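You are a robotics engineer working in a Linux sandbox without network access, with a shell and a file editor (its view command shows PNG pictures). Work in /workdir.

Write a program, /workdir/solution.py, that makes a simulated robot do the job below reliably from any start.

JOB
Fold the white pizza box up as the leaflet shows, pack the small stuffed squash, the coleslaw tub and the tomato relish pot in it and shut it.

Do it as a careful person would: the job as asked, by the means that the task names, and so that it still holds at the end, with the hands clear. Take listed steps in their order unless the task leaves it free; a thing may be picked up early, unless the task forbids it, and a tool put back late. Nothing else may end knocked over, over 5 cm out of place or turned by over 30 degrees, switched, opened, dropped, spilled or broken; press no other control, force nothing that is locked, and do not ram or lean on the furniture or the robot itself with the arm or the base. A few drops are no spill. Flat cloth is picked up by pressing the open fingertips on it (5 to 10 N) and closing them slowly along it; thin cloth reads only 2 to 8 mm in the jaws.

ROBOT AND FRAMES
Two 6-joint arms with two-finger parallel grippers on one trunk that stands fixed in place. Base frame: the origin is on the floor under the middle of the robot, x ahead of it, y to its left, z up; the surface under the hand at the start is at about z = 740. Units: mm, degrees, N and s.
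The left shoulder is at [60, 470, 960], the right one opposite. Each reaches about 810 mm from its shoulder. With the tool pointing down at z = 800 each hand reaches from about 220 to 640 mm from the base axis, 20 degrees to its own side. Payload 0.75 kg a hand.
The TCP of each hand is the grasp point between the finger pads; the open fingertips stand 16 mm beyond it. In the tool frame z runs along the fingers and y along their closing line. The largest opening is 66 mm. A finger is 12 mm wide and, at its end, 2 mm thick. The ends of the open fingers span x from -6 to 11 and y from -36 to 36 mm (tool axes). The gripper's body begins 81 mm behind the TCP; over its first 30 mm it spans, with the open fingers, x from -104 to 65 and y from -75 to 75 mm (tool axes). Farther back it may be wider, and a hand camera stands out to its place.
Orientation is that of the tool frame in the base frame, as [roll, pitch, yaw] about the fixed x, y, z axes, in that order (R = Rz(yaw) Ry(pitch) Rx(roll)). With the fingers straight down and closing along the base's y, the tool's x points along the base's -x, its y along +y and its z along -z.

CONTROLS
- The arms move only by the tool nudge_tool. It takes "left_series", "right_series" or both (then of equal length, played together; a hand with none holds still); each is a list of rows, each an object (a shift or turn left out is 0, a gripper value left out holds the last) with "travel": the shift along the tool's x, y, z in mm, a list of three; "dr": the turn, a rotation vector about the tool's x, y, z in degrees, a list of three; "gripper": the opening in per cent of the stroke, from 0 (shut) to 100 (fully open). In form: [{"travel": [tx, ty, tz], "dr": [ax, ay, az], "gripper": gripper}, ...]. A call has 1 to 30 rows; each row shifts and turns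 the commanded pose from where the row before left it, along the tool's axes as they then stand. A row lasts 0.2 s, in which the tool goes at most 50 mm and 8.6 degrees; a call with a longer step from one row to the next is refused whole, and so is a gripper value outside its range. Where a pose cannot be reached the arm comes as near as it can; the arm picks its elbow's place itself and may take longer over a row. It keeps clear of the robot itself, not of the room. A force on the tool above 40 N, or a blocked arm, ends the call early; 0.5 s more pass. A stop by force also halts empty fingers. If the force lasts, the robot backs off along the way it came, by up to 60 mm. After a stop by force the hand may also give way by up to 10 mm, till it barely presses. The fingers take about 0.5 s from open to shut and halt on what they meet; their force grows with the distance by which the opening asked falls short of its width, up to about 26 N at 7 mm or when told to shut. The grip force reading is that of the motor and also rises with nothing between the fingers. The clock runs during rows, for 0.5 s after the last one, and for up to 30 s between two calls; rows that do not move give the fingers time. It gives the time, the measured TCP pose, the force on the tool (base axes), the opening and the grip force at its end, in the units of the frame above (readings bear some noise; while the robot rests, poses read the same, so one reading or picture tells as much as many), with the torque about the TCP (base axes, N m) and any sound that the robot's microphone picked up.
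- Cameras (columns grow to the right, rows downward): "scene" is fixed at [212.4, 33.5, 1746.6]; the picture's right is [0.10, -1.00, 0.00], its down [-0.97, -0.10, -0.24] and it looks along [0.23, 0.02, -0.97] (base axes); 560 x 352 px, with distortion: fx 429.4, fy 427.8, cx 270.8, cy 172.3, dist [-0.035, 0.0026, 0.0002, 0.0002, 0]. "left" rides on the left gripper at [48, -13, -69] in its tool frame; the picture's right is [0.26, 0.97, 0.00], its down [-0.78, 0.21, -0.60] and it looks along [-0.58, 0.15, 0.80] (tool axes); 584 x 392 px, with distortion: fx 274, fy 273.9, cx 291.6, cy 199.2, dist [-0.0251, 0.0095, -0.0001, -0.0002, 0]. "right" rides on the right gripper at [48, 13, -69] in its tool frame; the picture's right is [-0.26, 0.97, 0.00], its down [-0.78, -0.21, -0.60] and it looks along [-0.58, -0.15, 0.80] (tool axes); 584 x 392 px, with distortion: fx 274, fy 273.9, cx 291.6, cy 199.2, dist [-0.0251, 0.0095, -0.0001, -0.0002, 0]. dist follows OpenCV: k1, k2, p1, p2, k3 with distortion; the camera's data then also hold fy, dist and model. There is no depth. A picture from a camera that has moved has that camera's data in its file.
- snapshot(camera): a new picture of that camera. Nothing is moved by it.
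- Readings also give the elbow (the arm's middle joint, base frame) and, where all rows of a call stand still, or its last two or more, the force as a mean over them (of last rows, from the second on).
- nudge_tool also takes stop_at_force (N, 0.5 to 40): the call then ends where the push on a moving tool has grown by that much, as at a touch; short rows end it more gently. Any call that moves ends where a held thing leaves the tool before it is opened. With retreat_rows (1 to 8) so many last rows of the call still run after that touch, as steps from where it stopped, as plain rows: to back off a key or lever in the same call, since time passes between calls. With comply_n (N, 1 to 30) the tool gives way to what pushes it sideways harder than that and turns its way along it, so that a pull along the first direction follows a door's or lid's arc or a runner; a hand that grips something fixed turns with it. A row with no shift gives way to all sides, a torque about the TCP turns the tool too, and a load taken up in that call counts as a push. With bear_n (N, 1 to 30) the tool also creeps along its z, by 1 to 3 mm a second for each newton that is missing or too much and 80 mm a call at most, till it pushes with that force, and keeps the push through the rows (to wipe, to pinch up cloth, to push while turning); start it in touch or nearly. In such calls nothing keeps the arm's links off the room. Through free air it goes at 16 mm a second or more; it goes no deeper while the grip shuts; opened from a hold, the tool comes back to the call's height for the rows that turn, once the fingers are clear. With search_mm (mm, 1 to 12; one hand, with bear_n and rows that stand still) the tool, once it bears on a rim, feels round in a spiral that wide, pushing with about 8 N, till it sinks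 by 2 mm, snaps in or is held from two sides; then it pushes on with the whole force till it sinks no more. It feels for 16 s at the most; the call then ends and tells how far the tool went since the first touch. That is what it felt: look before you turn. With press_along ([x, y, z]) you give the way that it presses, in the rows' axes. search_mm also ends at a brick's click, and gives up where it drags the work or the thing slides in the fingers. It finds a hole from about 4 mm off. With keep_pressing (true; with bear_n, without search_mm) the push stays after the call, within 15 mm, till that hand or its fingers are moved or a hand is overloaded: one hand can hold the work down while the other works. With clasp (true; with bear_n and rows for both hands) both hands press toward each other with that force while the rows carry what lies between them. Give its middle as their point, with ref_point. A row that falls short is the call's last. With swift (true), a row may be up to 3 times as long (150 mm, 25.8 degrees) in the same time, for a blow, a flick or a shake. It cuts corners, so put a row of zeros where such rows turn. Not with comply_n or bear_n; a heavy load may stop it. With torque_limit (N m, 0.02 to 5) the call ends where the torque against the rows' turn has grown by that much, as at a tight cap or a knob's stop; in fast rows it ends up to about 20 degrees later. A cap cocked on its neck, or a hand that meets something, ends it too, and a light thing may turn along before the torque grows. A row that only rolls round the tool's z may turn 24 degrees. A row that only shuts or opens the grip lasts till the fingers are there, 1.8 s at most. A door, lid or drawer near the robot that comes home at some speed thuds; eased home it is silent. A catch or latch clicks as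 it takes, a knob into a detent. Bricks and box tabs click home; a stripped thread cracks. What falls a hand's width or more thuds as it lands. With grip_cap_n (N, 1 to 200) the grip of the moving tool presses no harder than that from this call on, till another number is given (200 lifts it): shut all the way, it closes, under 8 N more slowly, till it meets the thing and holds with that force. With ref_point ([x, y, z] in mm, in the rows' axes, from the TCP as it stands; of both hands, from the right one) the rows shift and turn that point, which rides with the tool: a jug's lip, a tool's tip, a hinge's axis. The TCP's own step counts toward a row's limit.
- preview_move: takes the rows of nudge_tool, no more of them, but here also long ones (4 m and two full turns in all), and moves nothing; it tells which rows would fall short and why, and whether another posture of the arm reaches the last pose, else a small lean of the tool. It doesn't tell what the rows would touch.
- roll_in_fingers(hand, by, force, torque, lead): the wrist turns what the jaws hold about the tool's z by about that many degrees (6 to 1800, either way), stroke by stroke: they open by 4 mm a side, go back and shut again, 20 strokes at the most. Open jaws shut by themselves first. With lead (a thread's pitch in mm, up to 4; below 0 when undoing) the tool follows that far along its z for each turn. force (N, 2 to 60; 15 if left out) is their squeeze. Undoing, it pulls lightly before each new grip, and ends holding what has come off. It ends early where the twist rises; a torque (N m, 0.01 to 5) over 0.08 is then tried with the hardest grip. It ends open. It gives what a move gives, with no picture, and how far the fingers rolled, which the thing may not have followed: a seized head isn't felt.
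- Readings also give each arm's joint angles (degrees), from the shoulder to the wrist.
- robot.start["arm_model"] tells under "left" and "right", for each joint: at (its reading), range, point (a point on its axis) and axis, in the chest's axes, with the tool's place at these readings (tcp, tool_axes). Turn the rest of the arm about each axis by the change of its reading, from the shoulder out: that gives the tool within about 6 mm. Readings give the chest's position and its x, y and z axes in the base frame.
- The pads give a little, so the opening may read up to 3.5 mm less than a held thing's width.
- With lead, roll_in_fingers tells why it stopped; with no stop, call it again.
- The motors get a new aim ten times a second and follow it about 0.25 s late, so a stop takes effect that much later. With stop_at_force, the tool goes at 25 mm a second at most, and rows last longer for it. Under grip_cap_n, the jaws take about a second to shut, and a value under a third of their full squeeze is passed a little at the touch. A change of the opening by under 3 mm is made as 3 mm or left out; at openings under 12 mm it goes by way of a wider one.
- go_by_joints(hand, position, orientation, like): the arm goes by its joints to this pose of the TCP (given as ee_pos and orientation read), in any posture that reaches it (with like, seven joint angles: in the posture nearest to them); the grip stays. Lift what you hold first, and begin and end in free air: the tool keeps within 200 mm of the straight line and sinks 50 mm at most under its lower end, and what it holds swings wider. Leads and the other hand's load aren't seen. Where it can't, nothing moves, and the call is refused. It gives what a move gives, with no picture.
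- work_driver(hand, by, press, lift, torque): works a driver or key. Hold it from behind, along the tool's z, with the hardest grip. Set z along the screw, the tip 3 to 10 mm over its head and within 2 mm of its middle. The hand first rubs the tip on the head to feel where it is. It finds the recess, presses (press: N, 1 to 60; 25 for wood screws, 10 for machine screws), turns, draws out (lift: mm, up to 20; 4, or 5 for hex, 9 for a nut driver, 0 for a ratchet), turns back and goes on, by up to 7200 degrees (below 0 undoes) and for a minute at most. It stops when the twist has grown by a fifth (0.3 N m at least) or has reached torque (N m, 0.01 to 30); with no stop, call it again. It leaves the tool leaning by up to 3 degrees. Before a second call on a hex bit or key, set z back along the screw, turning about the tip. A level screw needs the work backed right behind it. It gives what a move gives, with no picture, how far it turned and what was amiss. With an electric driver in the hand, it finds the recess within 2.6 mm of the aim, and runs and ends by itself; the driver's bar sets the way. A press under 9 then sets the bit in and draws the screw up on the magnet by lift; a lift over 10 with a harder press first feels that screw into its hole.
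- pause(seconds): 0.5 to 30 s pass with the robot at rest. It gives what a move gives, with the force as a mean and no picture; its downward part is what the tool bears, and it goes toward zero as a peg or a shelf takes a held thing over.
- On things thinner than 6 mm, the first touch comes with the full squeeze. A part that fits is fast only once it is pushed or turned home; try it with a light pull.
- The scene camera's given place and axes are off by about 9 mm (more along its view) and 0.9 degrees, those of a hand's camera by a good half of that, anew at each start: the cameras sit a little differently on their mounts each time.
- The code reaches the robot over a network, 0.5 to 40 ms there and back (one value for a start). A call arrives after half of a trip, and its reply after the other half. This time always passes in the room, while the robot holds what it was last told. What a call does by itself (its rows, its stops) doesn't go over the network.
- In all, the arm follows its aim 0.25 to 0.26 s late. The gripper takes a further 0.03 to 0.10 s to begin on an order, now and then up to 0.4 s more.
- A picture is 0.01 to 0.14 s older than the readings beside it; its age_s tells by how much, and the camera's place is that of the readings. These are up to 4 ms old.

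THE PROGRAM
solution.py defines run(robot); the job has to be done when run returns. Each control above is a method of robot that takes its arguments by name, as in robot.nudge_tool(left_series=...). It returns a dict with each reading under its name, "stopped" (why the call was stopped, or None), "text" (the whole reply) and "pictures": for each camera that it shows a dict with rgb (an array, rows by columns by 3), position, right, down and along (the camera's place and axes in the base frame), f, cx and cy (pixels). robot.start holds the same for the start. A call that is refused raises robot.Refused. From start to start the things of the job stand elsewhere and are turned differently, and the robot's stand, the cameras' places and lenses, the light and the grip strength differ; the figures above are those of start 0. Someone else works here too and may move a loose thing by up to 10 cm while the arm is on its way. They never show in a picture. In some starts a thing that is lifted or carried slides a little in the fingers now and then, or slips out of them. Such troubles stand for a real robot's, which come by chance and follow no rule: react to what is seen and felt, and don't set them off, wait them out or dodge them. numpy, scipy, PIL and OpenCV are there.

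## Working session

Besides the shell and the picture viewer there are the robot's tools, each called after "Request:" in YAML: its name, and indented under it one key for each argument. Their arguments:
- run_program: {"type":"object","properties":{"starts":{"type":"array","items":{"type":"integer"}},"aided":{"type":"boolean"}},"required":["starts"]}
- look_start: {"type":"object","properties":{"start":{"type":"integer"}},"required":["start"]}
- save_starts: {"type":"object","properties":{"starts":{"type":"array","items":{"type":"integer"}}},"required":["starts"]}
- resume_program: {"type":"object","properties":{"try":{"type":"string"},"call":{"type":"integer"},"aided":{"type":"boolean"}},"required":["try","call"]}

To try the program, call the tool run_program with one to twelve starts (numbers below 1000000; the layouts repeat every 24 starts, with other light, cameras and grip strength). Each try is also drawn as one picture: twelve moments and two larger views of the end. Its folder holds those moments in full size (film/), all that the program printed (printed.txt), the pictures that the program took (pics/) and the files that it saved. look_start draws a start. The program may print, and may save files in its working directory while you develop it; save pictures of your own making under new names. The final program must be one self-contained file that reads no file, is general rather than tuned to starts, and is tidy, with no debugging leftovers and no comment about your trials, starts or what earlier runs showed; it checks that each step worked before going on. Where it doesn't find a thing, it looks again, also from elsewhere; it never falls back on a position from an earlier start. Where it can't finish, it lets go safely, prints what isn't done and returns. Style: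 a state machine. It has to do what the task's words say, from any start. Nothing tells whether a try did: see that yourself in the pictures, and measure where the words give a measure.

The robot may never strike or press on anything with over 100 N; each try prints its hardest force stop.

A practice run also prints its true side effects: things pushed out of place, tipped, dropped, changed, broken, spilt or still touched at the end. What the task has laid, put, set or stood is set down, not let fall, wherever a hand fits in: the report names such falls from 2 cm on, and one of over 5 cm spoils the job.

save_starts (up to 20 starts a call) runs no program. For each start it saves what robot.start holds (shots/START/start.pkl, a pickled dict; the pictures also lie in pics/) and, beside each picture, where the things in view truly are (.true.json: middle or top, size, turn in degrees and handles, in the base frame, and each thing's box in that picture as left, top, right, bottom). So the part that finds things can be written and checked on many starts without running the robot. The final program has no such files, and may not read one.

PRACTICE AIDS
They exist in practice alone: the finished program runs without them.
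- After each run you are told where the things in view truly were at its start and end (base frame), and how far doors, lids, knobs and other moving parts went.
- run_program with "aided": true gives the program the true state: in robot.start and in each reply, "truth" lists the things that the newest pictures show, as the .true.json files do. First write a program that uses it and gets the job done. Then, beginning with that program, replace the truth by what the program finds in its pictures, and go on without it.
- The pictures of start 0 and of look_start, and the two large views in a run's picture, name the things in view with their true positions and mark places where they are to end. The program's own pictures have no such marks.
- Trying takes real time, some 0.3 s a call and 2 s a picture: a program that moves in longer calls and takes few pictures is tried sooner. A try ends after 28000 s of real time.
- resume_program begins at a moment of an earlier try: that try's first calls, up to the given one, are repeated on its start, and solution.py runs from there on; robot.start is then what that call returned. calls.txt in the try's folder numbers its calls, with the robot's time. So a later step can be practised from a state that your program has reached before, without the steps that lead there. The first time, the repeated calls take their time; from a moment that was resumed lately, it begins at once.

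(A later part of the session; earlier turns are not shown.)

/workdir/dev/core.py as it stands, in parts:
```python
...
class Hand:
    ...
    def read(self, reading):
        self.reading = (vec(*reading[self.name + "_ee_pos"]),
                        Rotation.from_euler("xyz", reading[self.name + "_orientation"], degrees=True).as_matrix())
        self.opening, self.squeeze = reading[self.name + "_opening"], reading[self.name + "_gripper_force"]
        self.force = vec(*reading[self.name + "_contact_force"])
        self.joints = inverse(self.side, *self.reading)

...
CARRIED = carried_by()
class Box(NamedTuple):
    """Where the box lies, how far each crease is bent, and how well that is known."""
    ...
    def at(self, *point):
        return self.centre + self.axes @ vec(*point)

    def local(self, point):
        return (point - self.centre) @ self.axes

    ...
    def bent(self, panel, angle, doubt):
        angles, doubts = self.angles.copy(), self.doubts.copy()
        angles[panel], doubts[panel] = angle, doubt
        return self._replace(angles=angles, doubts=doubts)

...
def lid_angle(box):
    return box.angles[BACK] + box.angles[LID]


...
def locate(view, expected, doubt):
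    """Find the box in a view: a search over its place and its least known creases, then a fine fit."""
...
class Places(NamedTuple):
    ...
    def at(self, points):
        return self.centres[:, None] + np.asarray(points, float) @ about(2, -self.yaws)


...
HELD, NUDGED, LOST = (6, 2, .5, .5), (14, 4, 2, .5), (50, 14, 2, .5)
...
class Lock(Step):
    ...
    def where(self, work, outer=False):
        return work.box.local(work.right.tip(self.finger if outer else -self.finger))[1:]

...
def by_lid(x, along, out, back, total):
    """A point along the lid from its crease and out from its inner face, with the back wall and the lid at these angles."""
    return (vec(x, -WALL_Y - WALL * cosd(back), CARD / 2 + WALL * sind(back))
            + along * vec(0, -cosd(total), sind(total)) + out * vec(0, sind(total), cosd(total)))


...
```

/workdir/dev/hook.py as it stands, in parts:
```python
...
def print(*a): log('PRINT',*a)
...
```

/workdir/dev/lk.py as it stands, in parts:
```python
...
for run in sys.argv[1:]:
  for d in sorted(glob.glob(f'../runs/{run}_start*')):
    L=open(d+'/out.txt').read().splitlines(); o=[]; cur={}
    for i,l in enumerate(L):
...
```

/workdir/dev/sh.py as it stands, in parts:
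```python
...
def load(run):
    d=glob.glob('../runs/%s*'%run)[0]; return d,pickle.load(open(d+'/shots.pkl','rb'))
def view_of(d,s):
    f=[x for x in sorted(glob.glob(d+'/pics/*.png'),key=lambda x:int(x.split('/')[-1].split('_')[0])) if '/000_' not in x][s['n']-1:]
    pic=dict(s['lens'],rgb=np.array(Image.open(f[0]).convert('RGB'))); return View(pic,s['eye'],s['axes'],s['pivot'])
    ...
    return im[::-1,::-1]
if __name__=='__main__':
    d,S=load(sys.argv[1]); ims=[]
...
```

```bash
cd /workdir/dev; cat > cl.py <<'EOF'
# looks at the clasp: estimate vs truth
from sh import *
import re
def clasp_shots(d):
    L=open(d+'/out.txt').read().splitlines(); i=next((i for i,l in enumerate(L) if 'STEP Clasp' in l),None)
    if i is None: return []
    o=[]
    for l in L[i+1:]:
        if 'home_in' in l or 'PRINT' in l: break
        m=re.match(r'  LOOK (\d+) (\w+)',l)
        if m: o.append(int(m[1]))
    return o
if __name__=='__main__':
  for run in sys.argv[1:]:
    for d in sorted(glob.glob(f'../runs/{run}_start*')):
        S=pickle.load(open(d+'/shots.pkl','rb'))
        for n in clasp_shots(d)[:2]:
            s=[s for s in S if s['n']==n][-1]; v=view_of(d,s); b=Box(*s['box']); t=Box(*s['truth']); P=[BACK,LID,NEAR_WING,FAR_WING]
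            raised=CARRIED@np.abs(b.angles)>8; b=b._replace(doubts=np.maximum(b.doubts,np.where(raised,2,.7)))
            w=b.bent(BACK,46,3.2).bent(LID,29,4).bent(NEAR_WING,42,2.5).bent(FAR_WING,42,2.5)
            o=[]
            for e in (b,w):
                f=locate(v,e,NUDGED); o+=['| %3.0f %.2f'%(f.score,f.share),(f.box.angles-t.angles)[P].round(),'y%+.1f'%(t.local(f.box.at(*by_lid(0,105,0,f.box.angles[BACK],lid_angle(f.box))))-by_lid(0,105,0,t.angles[BACK],lid_angle(t)))[1]]
            print(d[8:].replace('_start','/'),s['cam'][0],t.angles[P].round(),*o)
EOF
python3 cl.py 099 101 | sed 's/\. / /g; s/\.\]/]/g; s/  */ /g'
```

```text
099/0 r [46 29 41 40] | 93 0.73 [ 3 0 -3 -3] y+7.3 | 113 0.83 [0 1 1 0] y+0.2
099/0 l [46 29 41 40] | 91 0.74 [ 2 -0 -4 -3] y+3.9 | 103 0.81 [ 0 0 -1 2] y+0.4
099/16 r [47 26 48 40] | 95 0.78 [ -0 1 -10 0] y+1.4 | 82 0.73 [-1 3 -6 1] y+4.8
099/16 l [47 26 48 40] | 66 0.72 [-1 1 -2 0] y-0.6 | 71 0.73 [-1 1 -2 2] y-0.6
099/19 r [46 31 37 40] | 67 0.69 [-0 1 3 0] y+0.6 | 64 0.67 [-1 2 5 2] y+0.4
099/19 l [46 31 37 40] | 86 0.82 [-0 1 1 0] y+1.2 | 85 0.82 [-0 0 1 2] y+1.2
099/20 r [47 30 37 40] | 107 0.82 [ 2 -1 -0 -1] y+2.8 | 107 0.82 [0 0 5 0] y+2.6
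099/20 l [47 30 37 40] | 83 0.81 [ 1 -1 -1 -1] y+8.0 | 82 0.81 [0 0 0 2] y+7.7
099/21 r [45 22 47 54] | 71 0.71 [ 1 0 -9 -3] y+2.9 | 60 0.64 [ -0 6 -5 -12] y+10.6
099/23 r [46 25 45 44] | 113 0.88 [ 1 -1 -7 -0] y+0.8 | 113 0.88 [ 0 0 -3 -1] y+1.5
099/23 l [46 25 45 44] | 70 0.74 [ 1 -1 -1 -0] y+0.7 | 54 0.64 [ 0 5 -3 -2] y+9.1
099/27 r [45 28 41 39] | 101 0.77 [ 1 -0 -3 -0] y+0.5 | 101 0.76 [-0 1 1 0] y+0.4
099/27 l [45 28 41 39] | 110 0.89 [ 0 0 -1 -0] y+1.9 | 109 0.88 [-0 1 -0 3] y+1.8
099/32 r [45 28 42 41] | 96 0.74 [ 3 1 -4 -4] y+8.2 | 116 0.84 [0 0 0 0] y-0.4
099/32 l [45 28 42 41] | 74 0.71 [ 1 1 -6 -4] y+4.0 | 97 0.82 [-0 1 0 1] y+0.8
099/33 r [46 28 41 39] | 100 0.80 [ 1 -0 -3 -1] y+0.2 | 102 0.81 [-1 2 1 1] y+0.0
099/33 l [46 28 41 39] | 62 0.67 [ 1 -1 5 -1] y+0.9 | 62 0.67 [ 1 -0 4 3] y+0.9
099/37 r [46 24 45 50] | 105 0.80 [ 0 0 -7 -1] y+0.3 | 81 0.76 [-3 -2 -3 -8] y-11.2
099/37 l [46 24 45 50] | 87 0.69 [ 0 1 -0 -1] y+0.5 | 86 0.70 [-0 1 -0 -8] y+0.5
099/46 r [47 30 52 43] | 92 0.77 [ 2 -1 -14 -7] y-1.9 | 95 0.77 [ -1 2 -10 -1] y-1.7
099/46 l [47 30 52 43] | 83 0.77 [ 1 -1 -2 -7] y+0.9 | 79 0.76 [ 2 -2 -3 -1] y+1.2
099/6 r [48 31 39 40] | 99 0.82 [ 1 -1 2 -0] y+0.8 | 99 0.82 [-0 0 3 0] y+0.9
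099/6 l [48 31 39 40] | 78 0.78 [ 0 -0 -0 -0] y+0.6 | 79 0.79 [-1 1 -0 2] y+0.7
101/11 r [46 31 40 40] | 78 0.71 [ 3 -1 1 -7] y+6.2 | 97 0.81 [ 1 -1 2 -0] y+2.5
101/11 l [46 31 40 40] | 77 0.76 [ 2 -2 -1 -7] y-0.6 | 60 0.66 [-0 -2 2 2] y-5.5
101/13 r [44 21 50 49] | 103 0.81 [ 1 0 -12 -1] y+0.4 | 98 0.79 [ 0 2 -8 -5] y+3.3
101/13 l [44 21 50 49] | 70 0.69 [ 1 1 -3 -1] y+4.4 | 69 0.67 [ 0 5 -8 -7] y+9.6
101/14 r [45 25 46 45] | 116 0.87 [ 1 -1 -1 -0] y+0.8 | 116 0.87 [ 0 1 -4 -1] y+1.6
101/14 l [45 25 46 45] | 99 0.81 [ 1 -0 -1 -0] y-0.4 | 99 0.82 [-0 2 -2 -3] y+0.7
101/2 r [46 30 42 40] | 66 0.63 [ 2 0 -4 -6] y+3.2 | 101 0.80 [-0 1 0 1] y+0.4
101/2 l [46 30 42 40] | 83 0.75 [ 1 -0 0 -6] y-0.1 | 83 0.76 [-1 2 1 2] y-0.0
101/20 r [46 29 40 39] | 97 0.76 [ 0 0 -2 0] y+4.0 | 97 0.76 [-1 2 2 1] y+3.8
101/20 l [46 29 40 39] | 80 0.78 [ 0 0 -0 0] y+5.3 | 81 0.78 [ 0 -0 -0 3] y+5.3
101/22 r [45 31 41 40] | 63 0.64 [ 6 1 -3 -8] y+14.8 | 98 0.80 [0 0 1 2] y-1.1
101/22 l [45 31 41 40] | 42 0.56 [ 5 -0 -8 -8] y+9.9 | 82 0.78 [ 1 -1 -1 2] y+0.1
101/23 r [46 23 48 52] | 110 0.87 [ 1 0 -10 -2] y+1.5 | 103 0.84 [ 2 1 -6 -8] y+5.0
101/23 l [46 23 48 52] | 59 0.68 [ 1 1 -7 -2] y+2.1 | 57 0.70 [ -3 -1 -7 -10] y-9.5
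101/27 r [45 29 42 37] | 91 0.72 [ 2 -2 -4 -3] y+0.6 | 97 0.76 [-1 1 0 0] y-0.7
101/27 l [45 29 42 37] | 100 0.86 [ 2 -2 -1 -2] y+1.6 | 100 0.87 [ 1 -0 -1 5] y+1.5
101/5 r [46 29 43 43] | 106 0.77 [ 0 0 -5 -0] y-0.0 | 106 0.77 [ 0 0 -1 -0] y+0.0
101/5 l [46 29 43 43] | 93 0.78 [ 0 0 -0 -0] y+2.0 | 93 0.78 [-0 1 -0 -1] y+2.1
101/50 r [47 31 41 42] | 115 0.82 [-0 1 -3 1] y+1.2 | 114 0.82 [0 0 1 0] y+1.3
101/50 l [47 31 41 42] | 86 0.79 [ 0 0 -2 1] y+1.7 | 86 0.79 [ 1 -0 0 0] y+1.6
```

```bash
cd /workdir; ls; wc -l src/*; cat build.sh; cat res.py
```

```text
build.sh
dev
last.sh
mk.sh
mont.py
pics
res.py
runs
seg.sh
shots
sol_100.py
solution.py
src
src_093
src_099
st.py
start0
sum.py
v
    93 src/a_geom.py
   356 src/b_arm.py
   187 src/c_card.py
   264 src/d_see.py
   123 src/e_room.py
   404 src/f_work.py
   392 src/g_fold.py
   185 src/h_lid.py
   269 src/i_pack.py
   125 src/j_main.py
  2398 total
#!/bin/bash
# build.sh [dev file]: core.py = library for offline tests; solution.py = library (+ dev hook)
cd /workdir; cat src/*.py > dev/core.py; cat src/*.py ${1:+dev/$1.py} > solution.py
# res.py RUN_startK:CALL ... [stop=state] [x=devfile]: solution.py that resumes the states saved at those calls
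import sys,pickle,zlib,base64,subprocess,glob
opt=dict(a.split('=') for a in sys.argv[1:] if '=' in a); out=[]
for a in sys.argv[1:]:
    if '=' in a: continue
    r,c=a.split(':'); d='runs/'+r; S=[s for s in pickle.load(open(d+'/states.pkl','rb')) if s[0]==int(c)]
    if 'state' in opt: S[-1]=(S[-1][0],opt['state'],*S[-1][2:])
    out.append((S[-1],pickle.load(open(d+'/room.pkl','rb')))); print(d,S[-1][:2])
subprocess.run(['./build.sh','hook'])
open('solution.py','a').write('RESUME=%r\n'%base64.b64encode(zlib.compress(pickle.dumps(out)))+('D.stop=%r\n'%opt['stop'] if 'stop' in opt else '')+'D.more=%s\n'%opt.get('limit',120)+(open('dev/%s.py'%opt['x']).read() if 'x' in opt else ''))
```

```bash
cd /workdir; cat src/f_work.py src/j_main.py
```

```text
# ---------------------------------------------------------------- the workplace

# Doubts for a look: of the box's place and yaw, and of the camera's height and tilt.
HELD, NUDGED, LOST = (6, 2, .5, .5), (14, 4, 2, .5), (50, 14, 2, .5)
FROM_ABOVE = (14, 4, 10, 1), (110, 24, 10, 1)
ENOUGH, AMPLE = 25, 50  # mm to spare
BOARD = 10
TABLE_MIDDLE = vec(480, 40, TABLE)
# Places for a look at the box: heading from the arm's own, distance, height, tilt and roll.
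VIEWPOINTS = ((30, 130, 170, -10, 0), (-30, 100, 170, -10, 0), (90, 100, 150, 0, 0), (40, 0, 95, 0, -35), (-50, 0, 95, 0, 35),
              (-90, 60, 150, 0, 0), (0, 160, 130, 15, 0), (30, 170, 140, 20, -20), (0, 130, 100, 25, 25),
              (-30, 170, 140, 20, 20), (-15, 130, 100, 25, -25), (0, 210, 180, 0, 0), (15, 220, 160, 5, -25))


class Step:
    """Something to do to the box. For planning it names its hands' key waypoints, by side, in the box's frame."""
    side = 1  # of the hand that begins
    keys = more_keys = {}
    spots = ()  # where fingertips bear, which has to be on the table
    DRIFTS = (0,)  # of the box toward its back

    def margin(self, work, places):
        margins = [work.room.leeway(work.hands[side], ways, places) for side, ways in (*self.keys.items(), *self.more_keys.items())]
        if self.spots:
            margins.append(work.room.footing(self.spots, places) + 12)
        return np.min(margins, 0)


class Drag(Step):
    """Press on the middle of the flat blank and draw it over the table."""
    PRESS, STEERS = 9, False

    def __init__(self, heading, tilt=0):
        self.way, self.effort = Way(vec(0, -72, CARD), lean(heading, tilt)), 190 + 10 * tilt
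        self.keys, self.spots = {1: [self.way]}, [self.way.point]

    def carry(self, work, path):
        hand = work.right
        work.approach(hand, self.way.shifted(Z * 80))
        work.glide(hand, work.placed([self.way.shifted(Z * 8)]))
        work.touch(hand, self.way._replace(push=-Z * self.PRESS))
        onward = unit(np.gradient([box.centre for box in path], axis=0) + 1e-6)
        work.move(hand, [self.way.placed(box)._replace(push=self.PRESS * (.45 * pull - Z)) for box, pull in zip(path, onward)], step=25)
        work.box = path[-1]
        work.withdraw(hand, [self.way, self.way.shifted(Z * 80)])


class Slide(Step):
    """Pinch a wall that stands and steer the box by it."""
    STEERS = True

    def __init__(self, side, point, across):
        self.side, self.way, self.effort = side, Way(point, frame(-Z, across), 24), 130 if side > 0 else 500
        self.keys = {side: [self.way, self.way.shifted(Z * 60)]}

    def carry(self, work, path):
        hand, above = work.hands[self.side], self.way.shifted(Z * 60)._replace(width=OPEN)
        pinched = self.way._replace(width=4, grip=0)
        work.approach(hand, above)
        work.home_in(hand, work.placed([self.way.shifted(Z * 34)]), within=2.5)
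        work.glide(hand, work.placed([self.way]))
        work.move(hand, work.placed([pinched] * 3), grip_cap_n=200)
        if 1 < hand.opening < 12:
            work.move(hand, [pinched.shifted(Z).placed(box) for box in path], step=25)
            work.box = path[-1]
        work.withdraw(hand, [self.way.shifted(Z)] * 2 + [self.way.shifted(Z * 34), above])


class Workplace(Body):
    """The robot together with what it knows of the box and the room."""

    def __init__(self, robot):
        super().__init__(robot)
        self.box = Box(vec(420, -150, TABLE), 0)
        self.room = self.scene_camera = None
        self.setbacks = 0  # in a row; each leads to another of the options for a step
        self.items, self.packed, self.misses = {}, {}, []  # foods on the table, where packed ones stood, false sightings

    # -- seeing

    def scene_view(self, picture):
        given = vec(*picture["position"]), squared_up(np.array([picture[k] for k in ("right", "down", "along")]).T)
        return View(picture, *(self.scene_camera or given), self.box.centre)

    @staticmethod
    def hand_view(hand, picture, joints=None):
        (tcp, axes), (eye, lens) = hand.pose(joints), hand.camera
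        return View(picture, tcp + axes @ eye, axes @ lens, tcp)

    def fit(self, view, doubts):
        """The best fit to a view, searched for ever more widely until one is convincing; None without a good one."""
        raised = CARRIED @ np.abs(self.box.angles) > 8
        expected, fits = self.box._replace(doubts=np.maximum(self.box.doubts, np.where(raised, 2, .7))), []
        for doubt in doubts:
            fits.append(locate(view, expected, doubt))
            if fits[-1].good() and fits[-1].share > .75:
                break
        return max((fit for fit in fits if fit.good()), key=lambda fit: fit.score, default=None)

    def see(self, hand, doubts=(NUDGED, LOST)):
        """Bring the box, and the hand's height and tilt, up to date from its camera; tells whether that worked."""
        view = self.hand_view(hand, self.picture(hand.name))
        fit = self.fit(view, doubts)
        if fit:
            self.box = fit.box
            hand.raised(fit.view.pivot[2] - view.pivot[2])
            hand.twist = fit.view.axes @ view.axes.T @ hand.twist
        return fit

    def align(self, hand):
        """Make a hand agree with the other one about where the box is."""
        known = self.box
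        if self.see(hand):
            tcp = hand.pose()[0]
            apart = known.at(*self.box.local(tcp)) - tcp
            if norm(apart) > 15:
                raise Setback("the box was not where it had been")
            hand.amends, hand.twist = hand.amends + apart, known.axes @ self.box.axes.T @ hand.twist
            self.box = self.box._replace(centre=known.centre, yaw=known.yaw)

    def decide(self, hand, shapes):
        """Of the shapes that the box may now have, take the one that the pictures bear out best."""
        self.box = shapes[0]
        for way in [None, *itertools.islice(self.viewpoints(hand, max(map(self.ceiling, shapes))), 3)]:
            if way:
                self.travel(hand, way, max(map(self.ceiling, shapes)))
            view, fits = self.hand_view(hand, self.picture(hand.name)), []
            for self.box in shapes:
                fits.append(self.fit(view, [NUDGED]))
            best = max(filter(None, fits), key=lambda fit: fit.score, default=None)
            if best and best.share > .72 and best.score > 25:
                self.box = best.box
                return
        self.box = shapes[0]
        self.find(hand)

    def see_from_above(self):
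        """Look for the box with the fixed camera, with both hands out of the way."""
        self.park(self.hands.values(), self.ceiling())
        picture = self.picture("scene")
        return self.fit(self.scene_view(picture), FROM_ABOVE), picture

    def moved_meanwhile(self):
        """Glance at the box from above, with the hands where they are; tells whether it is somewhere else now."""
        fit = self.fit(self.scene_view(self.picture("scene")), FROM_ABOVE)
        moved = fit and fit.share > .7 and (norm(fit.box.centre - self.box.centre) > 12 or abs(fit.box.yaw - self.box.yaw) > 6)
        if moved:
            self.box = self.box._replace(centre=fit.box.centre, yaw=fit.box.yaw)
        return moved

    def viewpoints(self, hand, top=0):
        """Waypoints from which a hand sees the box from different sides, with its wrist in different postures."""
        target = self.box.at(0, -30, 0)
        bearing, top = atand(*(target - SHOULDER[hand.side])[1::-1]), max(top, self.ceiling())
        for swing, back, height, tilt, roll in VIEWPOINTS:
            heading = bearing + swing * hand.side
            ahead = vec(cosd(heading), sind(heading), 0)
            way = Way(target - back * ahead + Z * max(height, top + 10), turn(ahead * roll * hand.side) @ lean(heading, tilt))
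            clear = self.room is None or self.room.clearance(hull_of(way)).min() > 15
            if clear and hand.spare(way.tcp()[None], way.axes[None]) > 8 and way.point[0] > PLATFORM_FRONT + 50:
                yield way

    def find(self, hand, unsure=()):
        """Look for the box from other viewpoints, then from above, until it is found and these creases are known."""
        for way in itertools.islice(self.viewpoints(hand), 3):
            self.travel(hand, way, self.ceiling())
            if self.see(hand) and all(self.box.doubts[panel] < 4 for panel in unsure):
                return
        fit = self.see_from_above()[0]
        if not fit:
            self.box = self.box._replace(doubts=np.where(self.box.angles > 5, np.maximum(self.box.doubts, 8), 2))
            raise Setback("the box is not to be seen")
        self.box = fit.box

    def spot(self, hand, item):
        """Look for a food with a hand's camera near where it stood, and note where it stands."""
        view = self.hand_view(hand, self.picture(hand.name))
        return self.note(view, self.seek(view, item.food, item.foot, 120))

    def seek(self, view, food, near=TABLE_MIDDLE, reach=400):
        """The likeliest place of a food, other than where another one stands or where it was sought in vain."""
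        taken = ([self.box.at(*other.packed().foot) for other in self.packed if other != food]
                 + [item.foot for other, item in self.items.items() if other != food])
        return Spotter(view, food).best(vec(*near[:2], TABLE + BOARD), reach, self.misses + taken, self.box)

    def note(self, view, item):
        """Take a likely sighting as known, standing in the box, on the bare table or on the board."""
        if item.score < item.food.likely:
            return None
        around = view.pixels(item.seated(TABLE).foot + Spotter.ROUND * (item.food.width / 2 + 12))
        bare = np.mean(view.sample(view.green, around[None]) > .55) > .4
        self.items[item.food] = item.seated(TABLE + (CARD if self.box.holds(item.foot) else 0 if bare else BOARD))
        return self.items[item.food]

    def lose(self, food):
        self.items.pop(food, None)

    def doubt(self, item):
        """Take a sighting to have been false, and look afresh for all the food."""
        self.items, self.misses = {}, self.misses + [item.foot]

    def check_packing(self):
        """From above, a food that shows better elsewhere than in its place is not packed after all."""
        self.park(self.hands.values(), self.ceiling())
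        view = self.scene_view(self.picture("scene"))
        for food in list(self.packed):
            item, in_place = self.seek(view, food), self.seek(view, food, self.box.at(*food.packed().foot), 24)
            if not self.box.holds(item.foot) and item.score > in_place.score + .15 and self.note(view, item):
                del self.packed[food]

    def find_food(self, foods):
        """Look for these foods from above, then with the hands' cameras across the table."""
        self.park(self.hands.values(), self.ceiling())
        view = self.scene_view(self.picture("scene"))
        for food in foods:
            self.note(view, self.seek(view, food))
        for side, heading, far in ((-1, -50, 370), (-1, -25, 370), (-1, -40, 270), (-1, -65, 450), (1, 55, 400), (1, 25, 370)):
            if all(food in self.items for food in foods):
                return
            hand, ahead = self.hands[side], vec(cosd(heading), sind(heading), 0)
            self.park([self.hands[-side]], self.ceiling())
            self.travel(hand, Way(SHOULDER[side] + far * ahead + Z * 30, lean(heading, -10)), 250)
            view = self.hand_view(hand, self.picture(hand.name))
            for food in foods:
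                if food not in self.items:
                    self.note(view, self.seek(view, food, SHOULDER[side] + (far + 110) * ahead, 260))
        if any(food not in self.items for food in foods):
            self.misses = []
            raise Setback("some of the food is not to be seen")

    # -- calibration

    def survey(self):
        """Find the blank, calibrate the right arm and the fixed camera on it, and map the table."""
        self.scene_camera = None
        before = self.see_from_above()[0]
        if not before:
            self.box = self.box.moved(self.box.axes @ vec(0, 40, 0))
            self.find(self.right)
            raise Setback("the box is not to be seen from above")
        self.box = before.box
        views = self.calibrate(self.right) + [self.look_behind()]
        known, self.box = self.box, before.box
        after, picture = self.see_from_above()
        if not after or norm(after.box.centre - before.box.centre) > 6:
            raise Setback("the box was moved")
        view, self.box = after.view.carried(after.box, known), known
        self.scene_camera = view.eye, view.axes
        self.room = Room(known, views + [view, self.scene_view(self.robot.start["pictures"]["scene"])])

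    def look_behind(self):
        """A view of the table beyond the lid, where the fixed camera's picture may end."""
        hand, target = self.right, self.box.at(30, -480, 0)
        heading = np.clip(atand(*(target - SHOULDER[1])[1::-1]), -50, 0)
        self.travel(hand, Way(target + vec(-130 * cosd(heading), -130 * sind(heading), 250), lean(heading, -10)), 200)
        return self.hand_view(hand, self.picture(hand.name))

    def calibrate(self, hand):
        """Find a camera's mount and its arm's joint offsets from pictures of the box. Returns their views."""
        shots = []
        for way in itertools.islice(self.viewpoints(hand), 6):
            self.travel(hand, way, max(self.ceiling(), 95))
            shots.append((hand.joints, self.picture(hand.name)))
        agreed, camera = max((camera_mount(hand.side, picture) for _, picture in shots),
                             key=lambda result: result[0], default=(0, None))
        if agreed < .7:
            raise Setback(f"the {hand.name} fingers are not to be made out")
        hand.camera, sightings = camera, []
        for joints, picture in shots:
            view = self.hand_view(hand, picture, joints)
            expected = self.box._replace(doubts=np.minimum(self.box.doubts, 1.5))
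            fit = max((locate(view.nudged(0, tilt), expected, (16, 3, 6, 3))
                       for tilt in itertools.product((-4, 0, 4), repeat=2)), key=lambda fit: fit.score)
            fit = refine(fit.view, fit.box._replace(angles=expected.angles, doubts=expected.doubts / 2), fit.box,
                         (30, 10, 30, 10), (4, 3, 2))
            if fit.good():
                sightings.append((joints, fit))
        if len(sightings) < 3:
            raise Setback(f"the {hand.name} camera does not show the box well enough")
        self.box = hand.calibrate(sightings, self.box, known=self.room is not None)
        return [fit.view.carried(fit.box, self.box) for _, fit in sightings]

    # -- working at the box

    def placed(self, ways):
        return [way.placed(self.box) for way in ways]

    def enlist(self, side):
        """Have a hand calibrated, and the other one out of its way."""
        self.park([self.hands[-side]], self.ceiling())
        if not self.hands[side].calibrated:
            self.calibrate(self.hands[side])

    def ceiling(self, box=None):
        """A height at which the fingertips pass over the box and the food."""
        return max(75, outline_of(box or self.box)[:, 2].max() + 22)

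    def approach(self, hand, way):
        """Take a hand to a waypoint over the box and look there."""
        aimed = way.placed(self.box)
        self.travel(hand, aimed, self.ceiling())
        if not self.see(hand):
            self.find(hand)
            self.travel(hand, aimed, self.ceiling())
        if norm(way.placed(self.box).point - aimed.point) > 22:
            raise Setback("the box was not where it had been")

    def withdraw(self, hand, ways, bent=()):
        """Leave the box along the waypoints and look at what has become of it, and of these creases."""
        ways = self.placed(ways)
        if not self.move(hand, ways + ways[-1:], free=True):
            self.glide(hand, ways[-1:] * 2)
        if not self.see(hand) or any(self.box.doubts[panel] > 4 for panel in bent):
            self.find(hand, bent)

    def expect(self, panel, angle, beside=()):
        """Allow for a crease having been bent to rest at about this angle, or less, and for its neighbours yielding."""
        before = self.box.angles[panel]
        self.box = self.box.bent(panel, (before + 3 * angle) / 4, 4 + .4 * abs(angle - before))
        for other in beside:
            self.box = self.box.bent(other, self.box.angles[other], 5)

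    def touch(self, hand, way):
        """Press a fingertip on the card at a waypoint, which tells the hand's true height."""
        way = way.placed(self.box)
        self.move(hand, [way._replace(push=NOWHERE), way])
        hand.raised(way.point[2] - hand.tip(way.finger)[2])

    # -- planning

    def margins(self, options, places):
        return np.array([step.margin(self, places) for step in options])

    def scope(self, options, places):
        """The options' margins, with room for the box itself to drift."""
        berths = [self.room.berth(self.box, places, drift) + (2 if drift else 14) for drift in options[0].DRIFTS]
        return np.minimum(self.margins(options, places), np.min(berths, 0))

    def choose(self, tasks, later=()):
        """A step that has room for one of the tasks, each a list of options. The box is moved if there is none."""
        for _ in range(4):
            margins = [self.scope(options, Places.of(self.box))[:, 0] for options in tasks]
            best = max(margin.max() for margin in margins)
            if best >= ENOUGH or not self.make_room(tasks, later, best):
                break
        if best < 0:
            return None
        options, margin = next(pair for pair in zip(tasks, margins) if pair[1].max() >= min(best, ENOUGH))
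        ranked = [index for index in np.argsort(-np.minimum(margin, AMPLE), kind="stable") if margin[index] >= min(best, ENOUGH)]
        return options[ranked[self.setbacks % len(ranked)]]

    def carriers(self):
        """The ways in which the box can be moved in its present shape."""
        angles = self.box.angles
        walls = [(vec(sx * (SIDE_X + 27 * cosd(angles[side])), y, 28), X) for sx, side in SIDES.items()
                 if angles[side] > 65 for y in ((40,) if angles[BACK] > 15 else (0, -40, 40))]
        if front_locked(self.box):
            walls += [(vec(x, WALL_Y - 3, 28), Y) for x in (-10, -55)]
        slides = [Slide(side, point, across * way_round) for side in self.hands for point, across in walls for way_round in (1, -1)]
        return slides + [Drag(heading) for heading in (90, 0, -90) if angles[BACK] < 15] + [Drag(45, 33)] * (not walls)

    def make_room(self, tasks, later, margin):
        """Move the box toward where the tasks have more room than this margin; tells whether there is such a place."""
        carriers = self.carriers()
        places = Places.around(self.box, any(carrier.STEERS for carrier in carriers))
        berth = self.room.berth(self.box, places)
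        passable = berth > min(0, berth[0] - 3)
        places, berth = places.some(passable), berth[passable]
        count = len(berth)
        effort, previous = self.roads(carriers, places)
        now, afterwards = ([np.clip(self.scope(options, places).max(0), -20, AMPLE) for options in group]
                           for group in (tasks, later))
        best = np.max(now, 0)
        remote = np.maximum(norm((places.centres - (400, -170, TABLE)) * (1.5, 1, 1)) - 130, 0)
        worth = (2 * best + .3 * sum(now) + .25 * sum(afterwards) + .5 * np.minimum(berth, 30)
                 - .035 * effort[:count] - .12 * remote)
        worth[(best < max(margin, 0) + 6) | (berth < 0)] = -np.inf
        if not np.isfinite(worth.max()):
            return False
        nodes = [worth.argmax()]
        while previous[nodes[0]] > 0:
            nodes.insert(0, previous[nodes[0]])
        leg = places.some(np.array(list(itertools.takewhile(lambda node: node >= count, nodes))) % count)
        for values in (*leg, *leg):
            values[1:-1] = (values[:-2] + values[1:-1] + values[2:]) / 3
        carrier = carriers[nodes[0] // count - 1]
        self.enlist(carrier.side)
        carrier.carry(self, [self.box._replace(centre=centre, yaw=yaw) for centre, yaw in zip(*leg)])
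        return True

    def roads(self, carriers, places):
        """The least effort to get the box to each place, and the way there. Each carrier adds a layer of nodes."""
        count, (a, b, apart) = len(places.yaws), places.neighbours()
        links = []
        for layer, (carrier, margin) in enumerate(zip(carriers, self.margins(carriers, places)), 1):
            strain, held = 1 + np.clip(30 - margin, 0, 25) / 10, np.flatnonzero(margin > 8)
            road = (margin[a] > 8) & (margin[b] > 8) & (carrier.STEERS | (np.abs(places.yaws[a] - places.yaws[b]) < 1))
            links += [(held, held + layer * count, carrier.effort + 30 * strain[held]),
                      (a[road] + layer * count, b[road] + layer * count, 1 + (apart * (strain[a] + strain[b]) / 2)[road])]
        first, second, effort = map(np.concatenate, zip(*links))
        graph = csr_matrix((effort, (first, second)), shape=(count * (len(carriers) + 1),) * 2)
        return csgraph.dijkstra(graph, directed=False, indices=0, return_predecessors=True)


# ---------------------------------------------------------------- the job

class Job:
    """The state machine. A state looks at what is left to do, does one piece of it and names the state that follows."""

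    PATIENCE = 22

    def __init__(self, robot):
        self.work = Workplace(robot)

    def run(self, state="survey"):
        visits = collections.Counter()
        while state != "done":
            visits[state] += 1
            if visits[state] > self.PATIENCE:
                print(f"Not done: the job got no further than '{state.replace('_', ' ')}'.")
                break
            try:
                state = getattr(self, state)()
                self.work.setbacks = 0
            except (Setback, self.work.robot.Refused, ValueError, cv2.error) as trouble:
                print(f"{state.replace('_', ' ')}: {trouble}")
                visits[state] += 1
                self.work.setbacks += 1
                self.work.let_go()

    def step(self, tasks, later=()):
        """Carry out a step for one of the tasks; tells whether there was any."""
        if tasks:
            step = self.work.choose(tasks, later)
            if not step:
                raise Setback("there is no room to work at the box")
            self.work.enlist(step.side)
            step.carry_out(self.work)
        return bool(tasks)

    def strokes(self, creases, kind=Stroke):
        """Tasks for the creases that do not stand yet, the most advanced first."""
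        angles = self.work.box.angles
        return [kind.options(crease) for crease in sorted(creases, key=lambda crease: -angles[crease.panel])
                if angles[crease.panel] + angles[INNER] * (crease.panel == TOP) < crease.rest]

    def orbits(self, kind, corners):
        return [kind.options(corner) for corner in corners if self.work.box.angles[EARS[corner]] < kind.LEAST]

    def survey(self):
        self.work.survey()
        return "raise_sides"

    def raise_sides(self):
        return "raise_sides" if self.step(self.strokes(SIDE_CREASES), self.orbits(Orbit, EARS)) else "turn_ears"

    def turn_ears(self):
        return "turn_ears" if self.step(self.orbits(Orbit, EARS), [Lock.options()]) else "crease_roll"

    def crease_roll(self):
        return "crease_roll" if self.step(self.strokes([ROLL_CREASE]), [Lock.options()]) else "raise_front"

    def raise_front(self):
        return "raise_front" if self.step(self.strokes([WALL_CREASE], WallStroke), [Lock.options()]) else "set_front"

    def set_front(self):
        self.step([WallStroke.options(UPRIGHT_CREASE)], [Lock.options()])
        return "lock_front" if self.work.box.angles[FRONT] > UPRIGHT_CREASE.rest else "raise_front"

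    def lock_front(self):
        if not front_locked(self.work.box):
            self.step([Lock.options()])
        return "square_ears" if front_locked(self.work.box) else "lock_front" if front_stands(self.work.box) else "raise_front"

    def square_ears(self):
        tasks = self.orbits(SecondOrbit, [(-1, -1), (1, -1)])
        return "square_ears" if self.step(tasks, self.strokes(LID_CREASES)) else "bend_flaps"

    def bend_flaps(self):
        later = [RaiseLid.options(self.work.box)]
        return "bend_flaps" if self.step(self.strokes(LID_CREASES), later) else "raise_lid"

    def raise_lid(self):
        if lid_angle(self.work.box) > 62:
            return "pack"
        self.step([RaiseLid.options(self.work.box)])
        return "raise_lid"

    def pack(self):
        work = self.work
        left = [food for food in FOODS if food not in work.packed]
        if not left:
            work.check_packing()
            return "tuck_lid" if len(work.packed) == len(FOODS) else "pack"
        if any(food not in work.items for food in left):
            work.find_food([food for food in left if food not in work.items])
        tasks = [task for task in (Pack.options(work, work.items[food]) for food in left) if task]
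        steps = (work.choose([task], tasks[index + 1:]) for index, task in enumerate(tasks))
        step = next(filter(None, steps), None) or Fetch.option(work, work.items[left[0]])
        if not step:
            work.doubt(work.items[left[0]])
            raise Setback(f"the {left[0].name} is out of reach")
        work.enlist(step.side)
        step.carry_out(work)
        return "pack"

    def tuck_lid(self):
        if lid_angle(self.work.box) > 145:
            return "press_lid"
        self.step([[Clasp(self.work.box)]])
        return "tuck_lid"

    def press_lid(self):
        angle = lid_angle(self.work.box)
        if angle > 174 or angle <= 145:
            return "clear_hands" if angle > 145 else "tuck_lid"
        self.step([Press.options()])
        return "press_lid"

    def clear_hands(self):
        self.work.park(self.work.hands.values(), self.work.ceiling())
        print("The box is folded, packed and shut.")
        return "done"


def run(robot):
    Job(robot).run()
```

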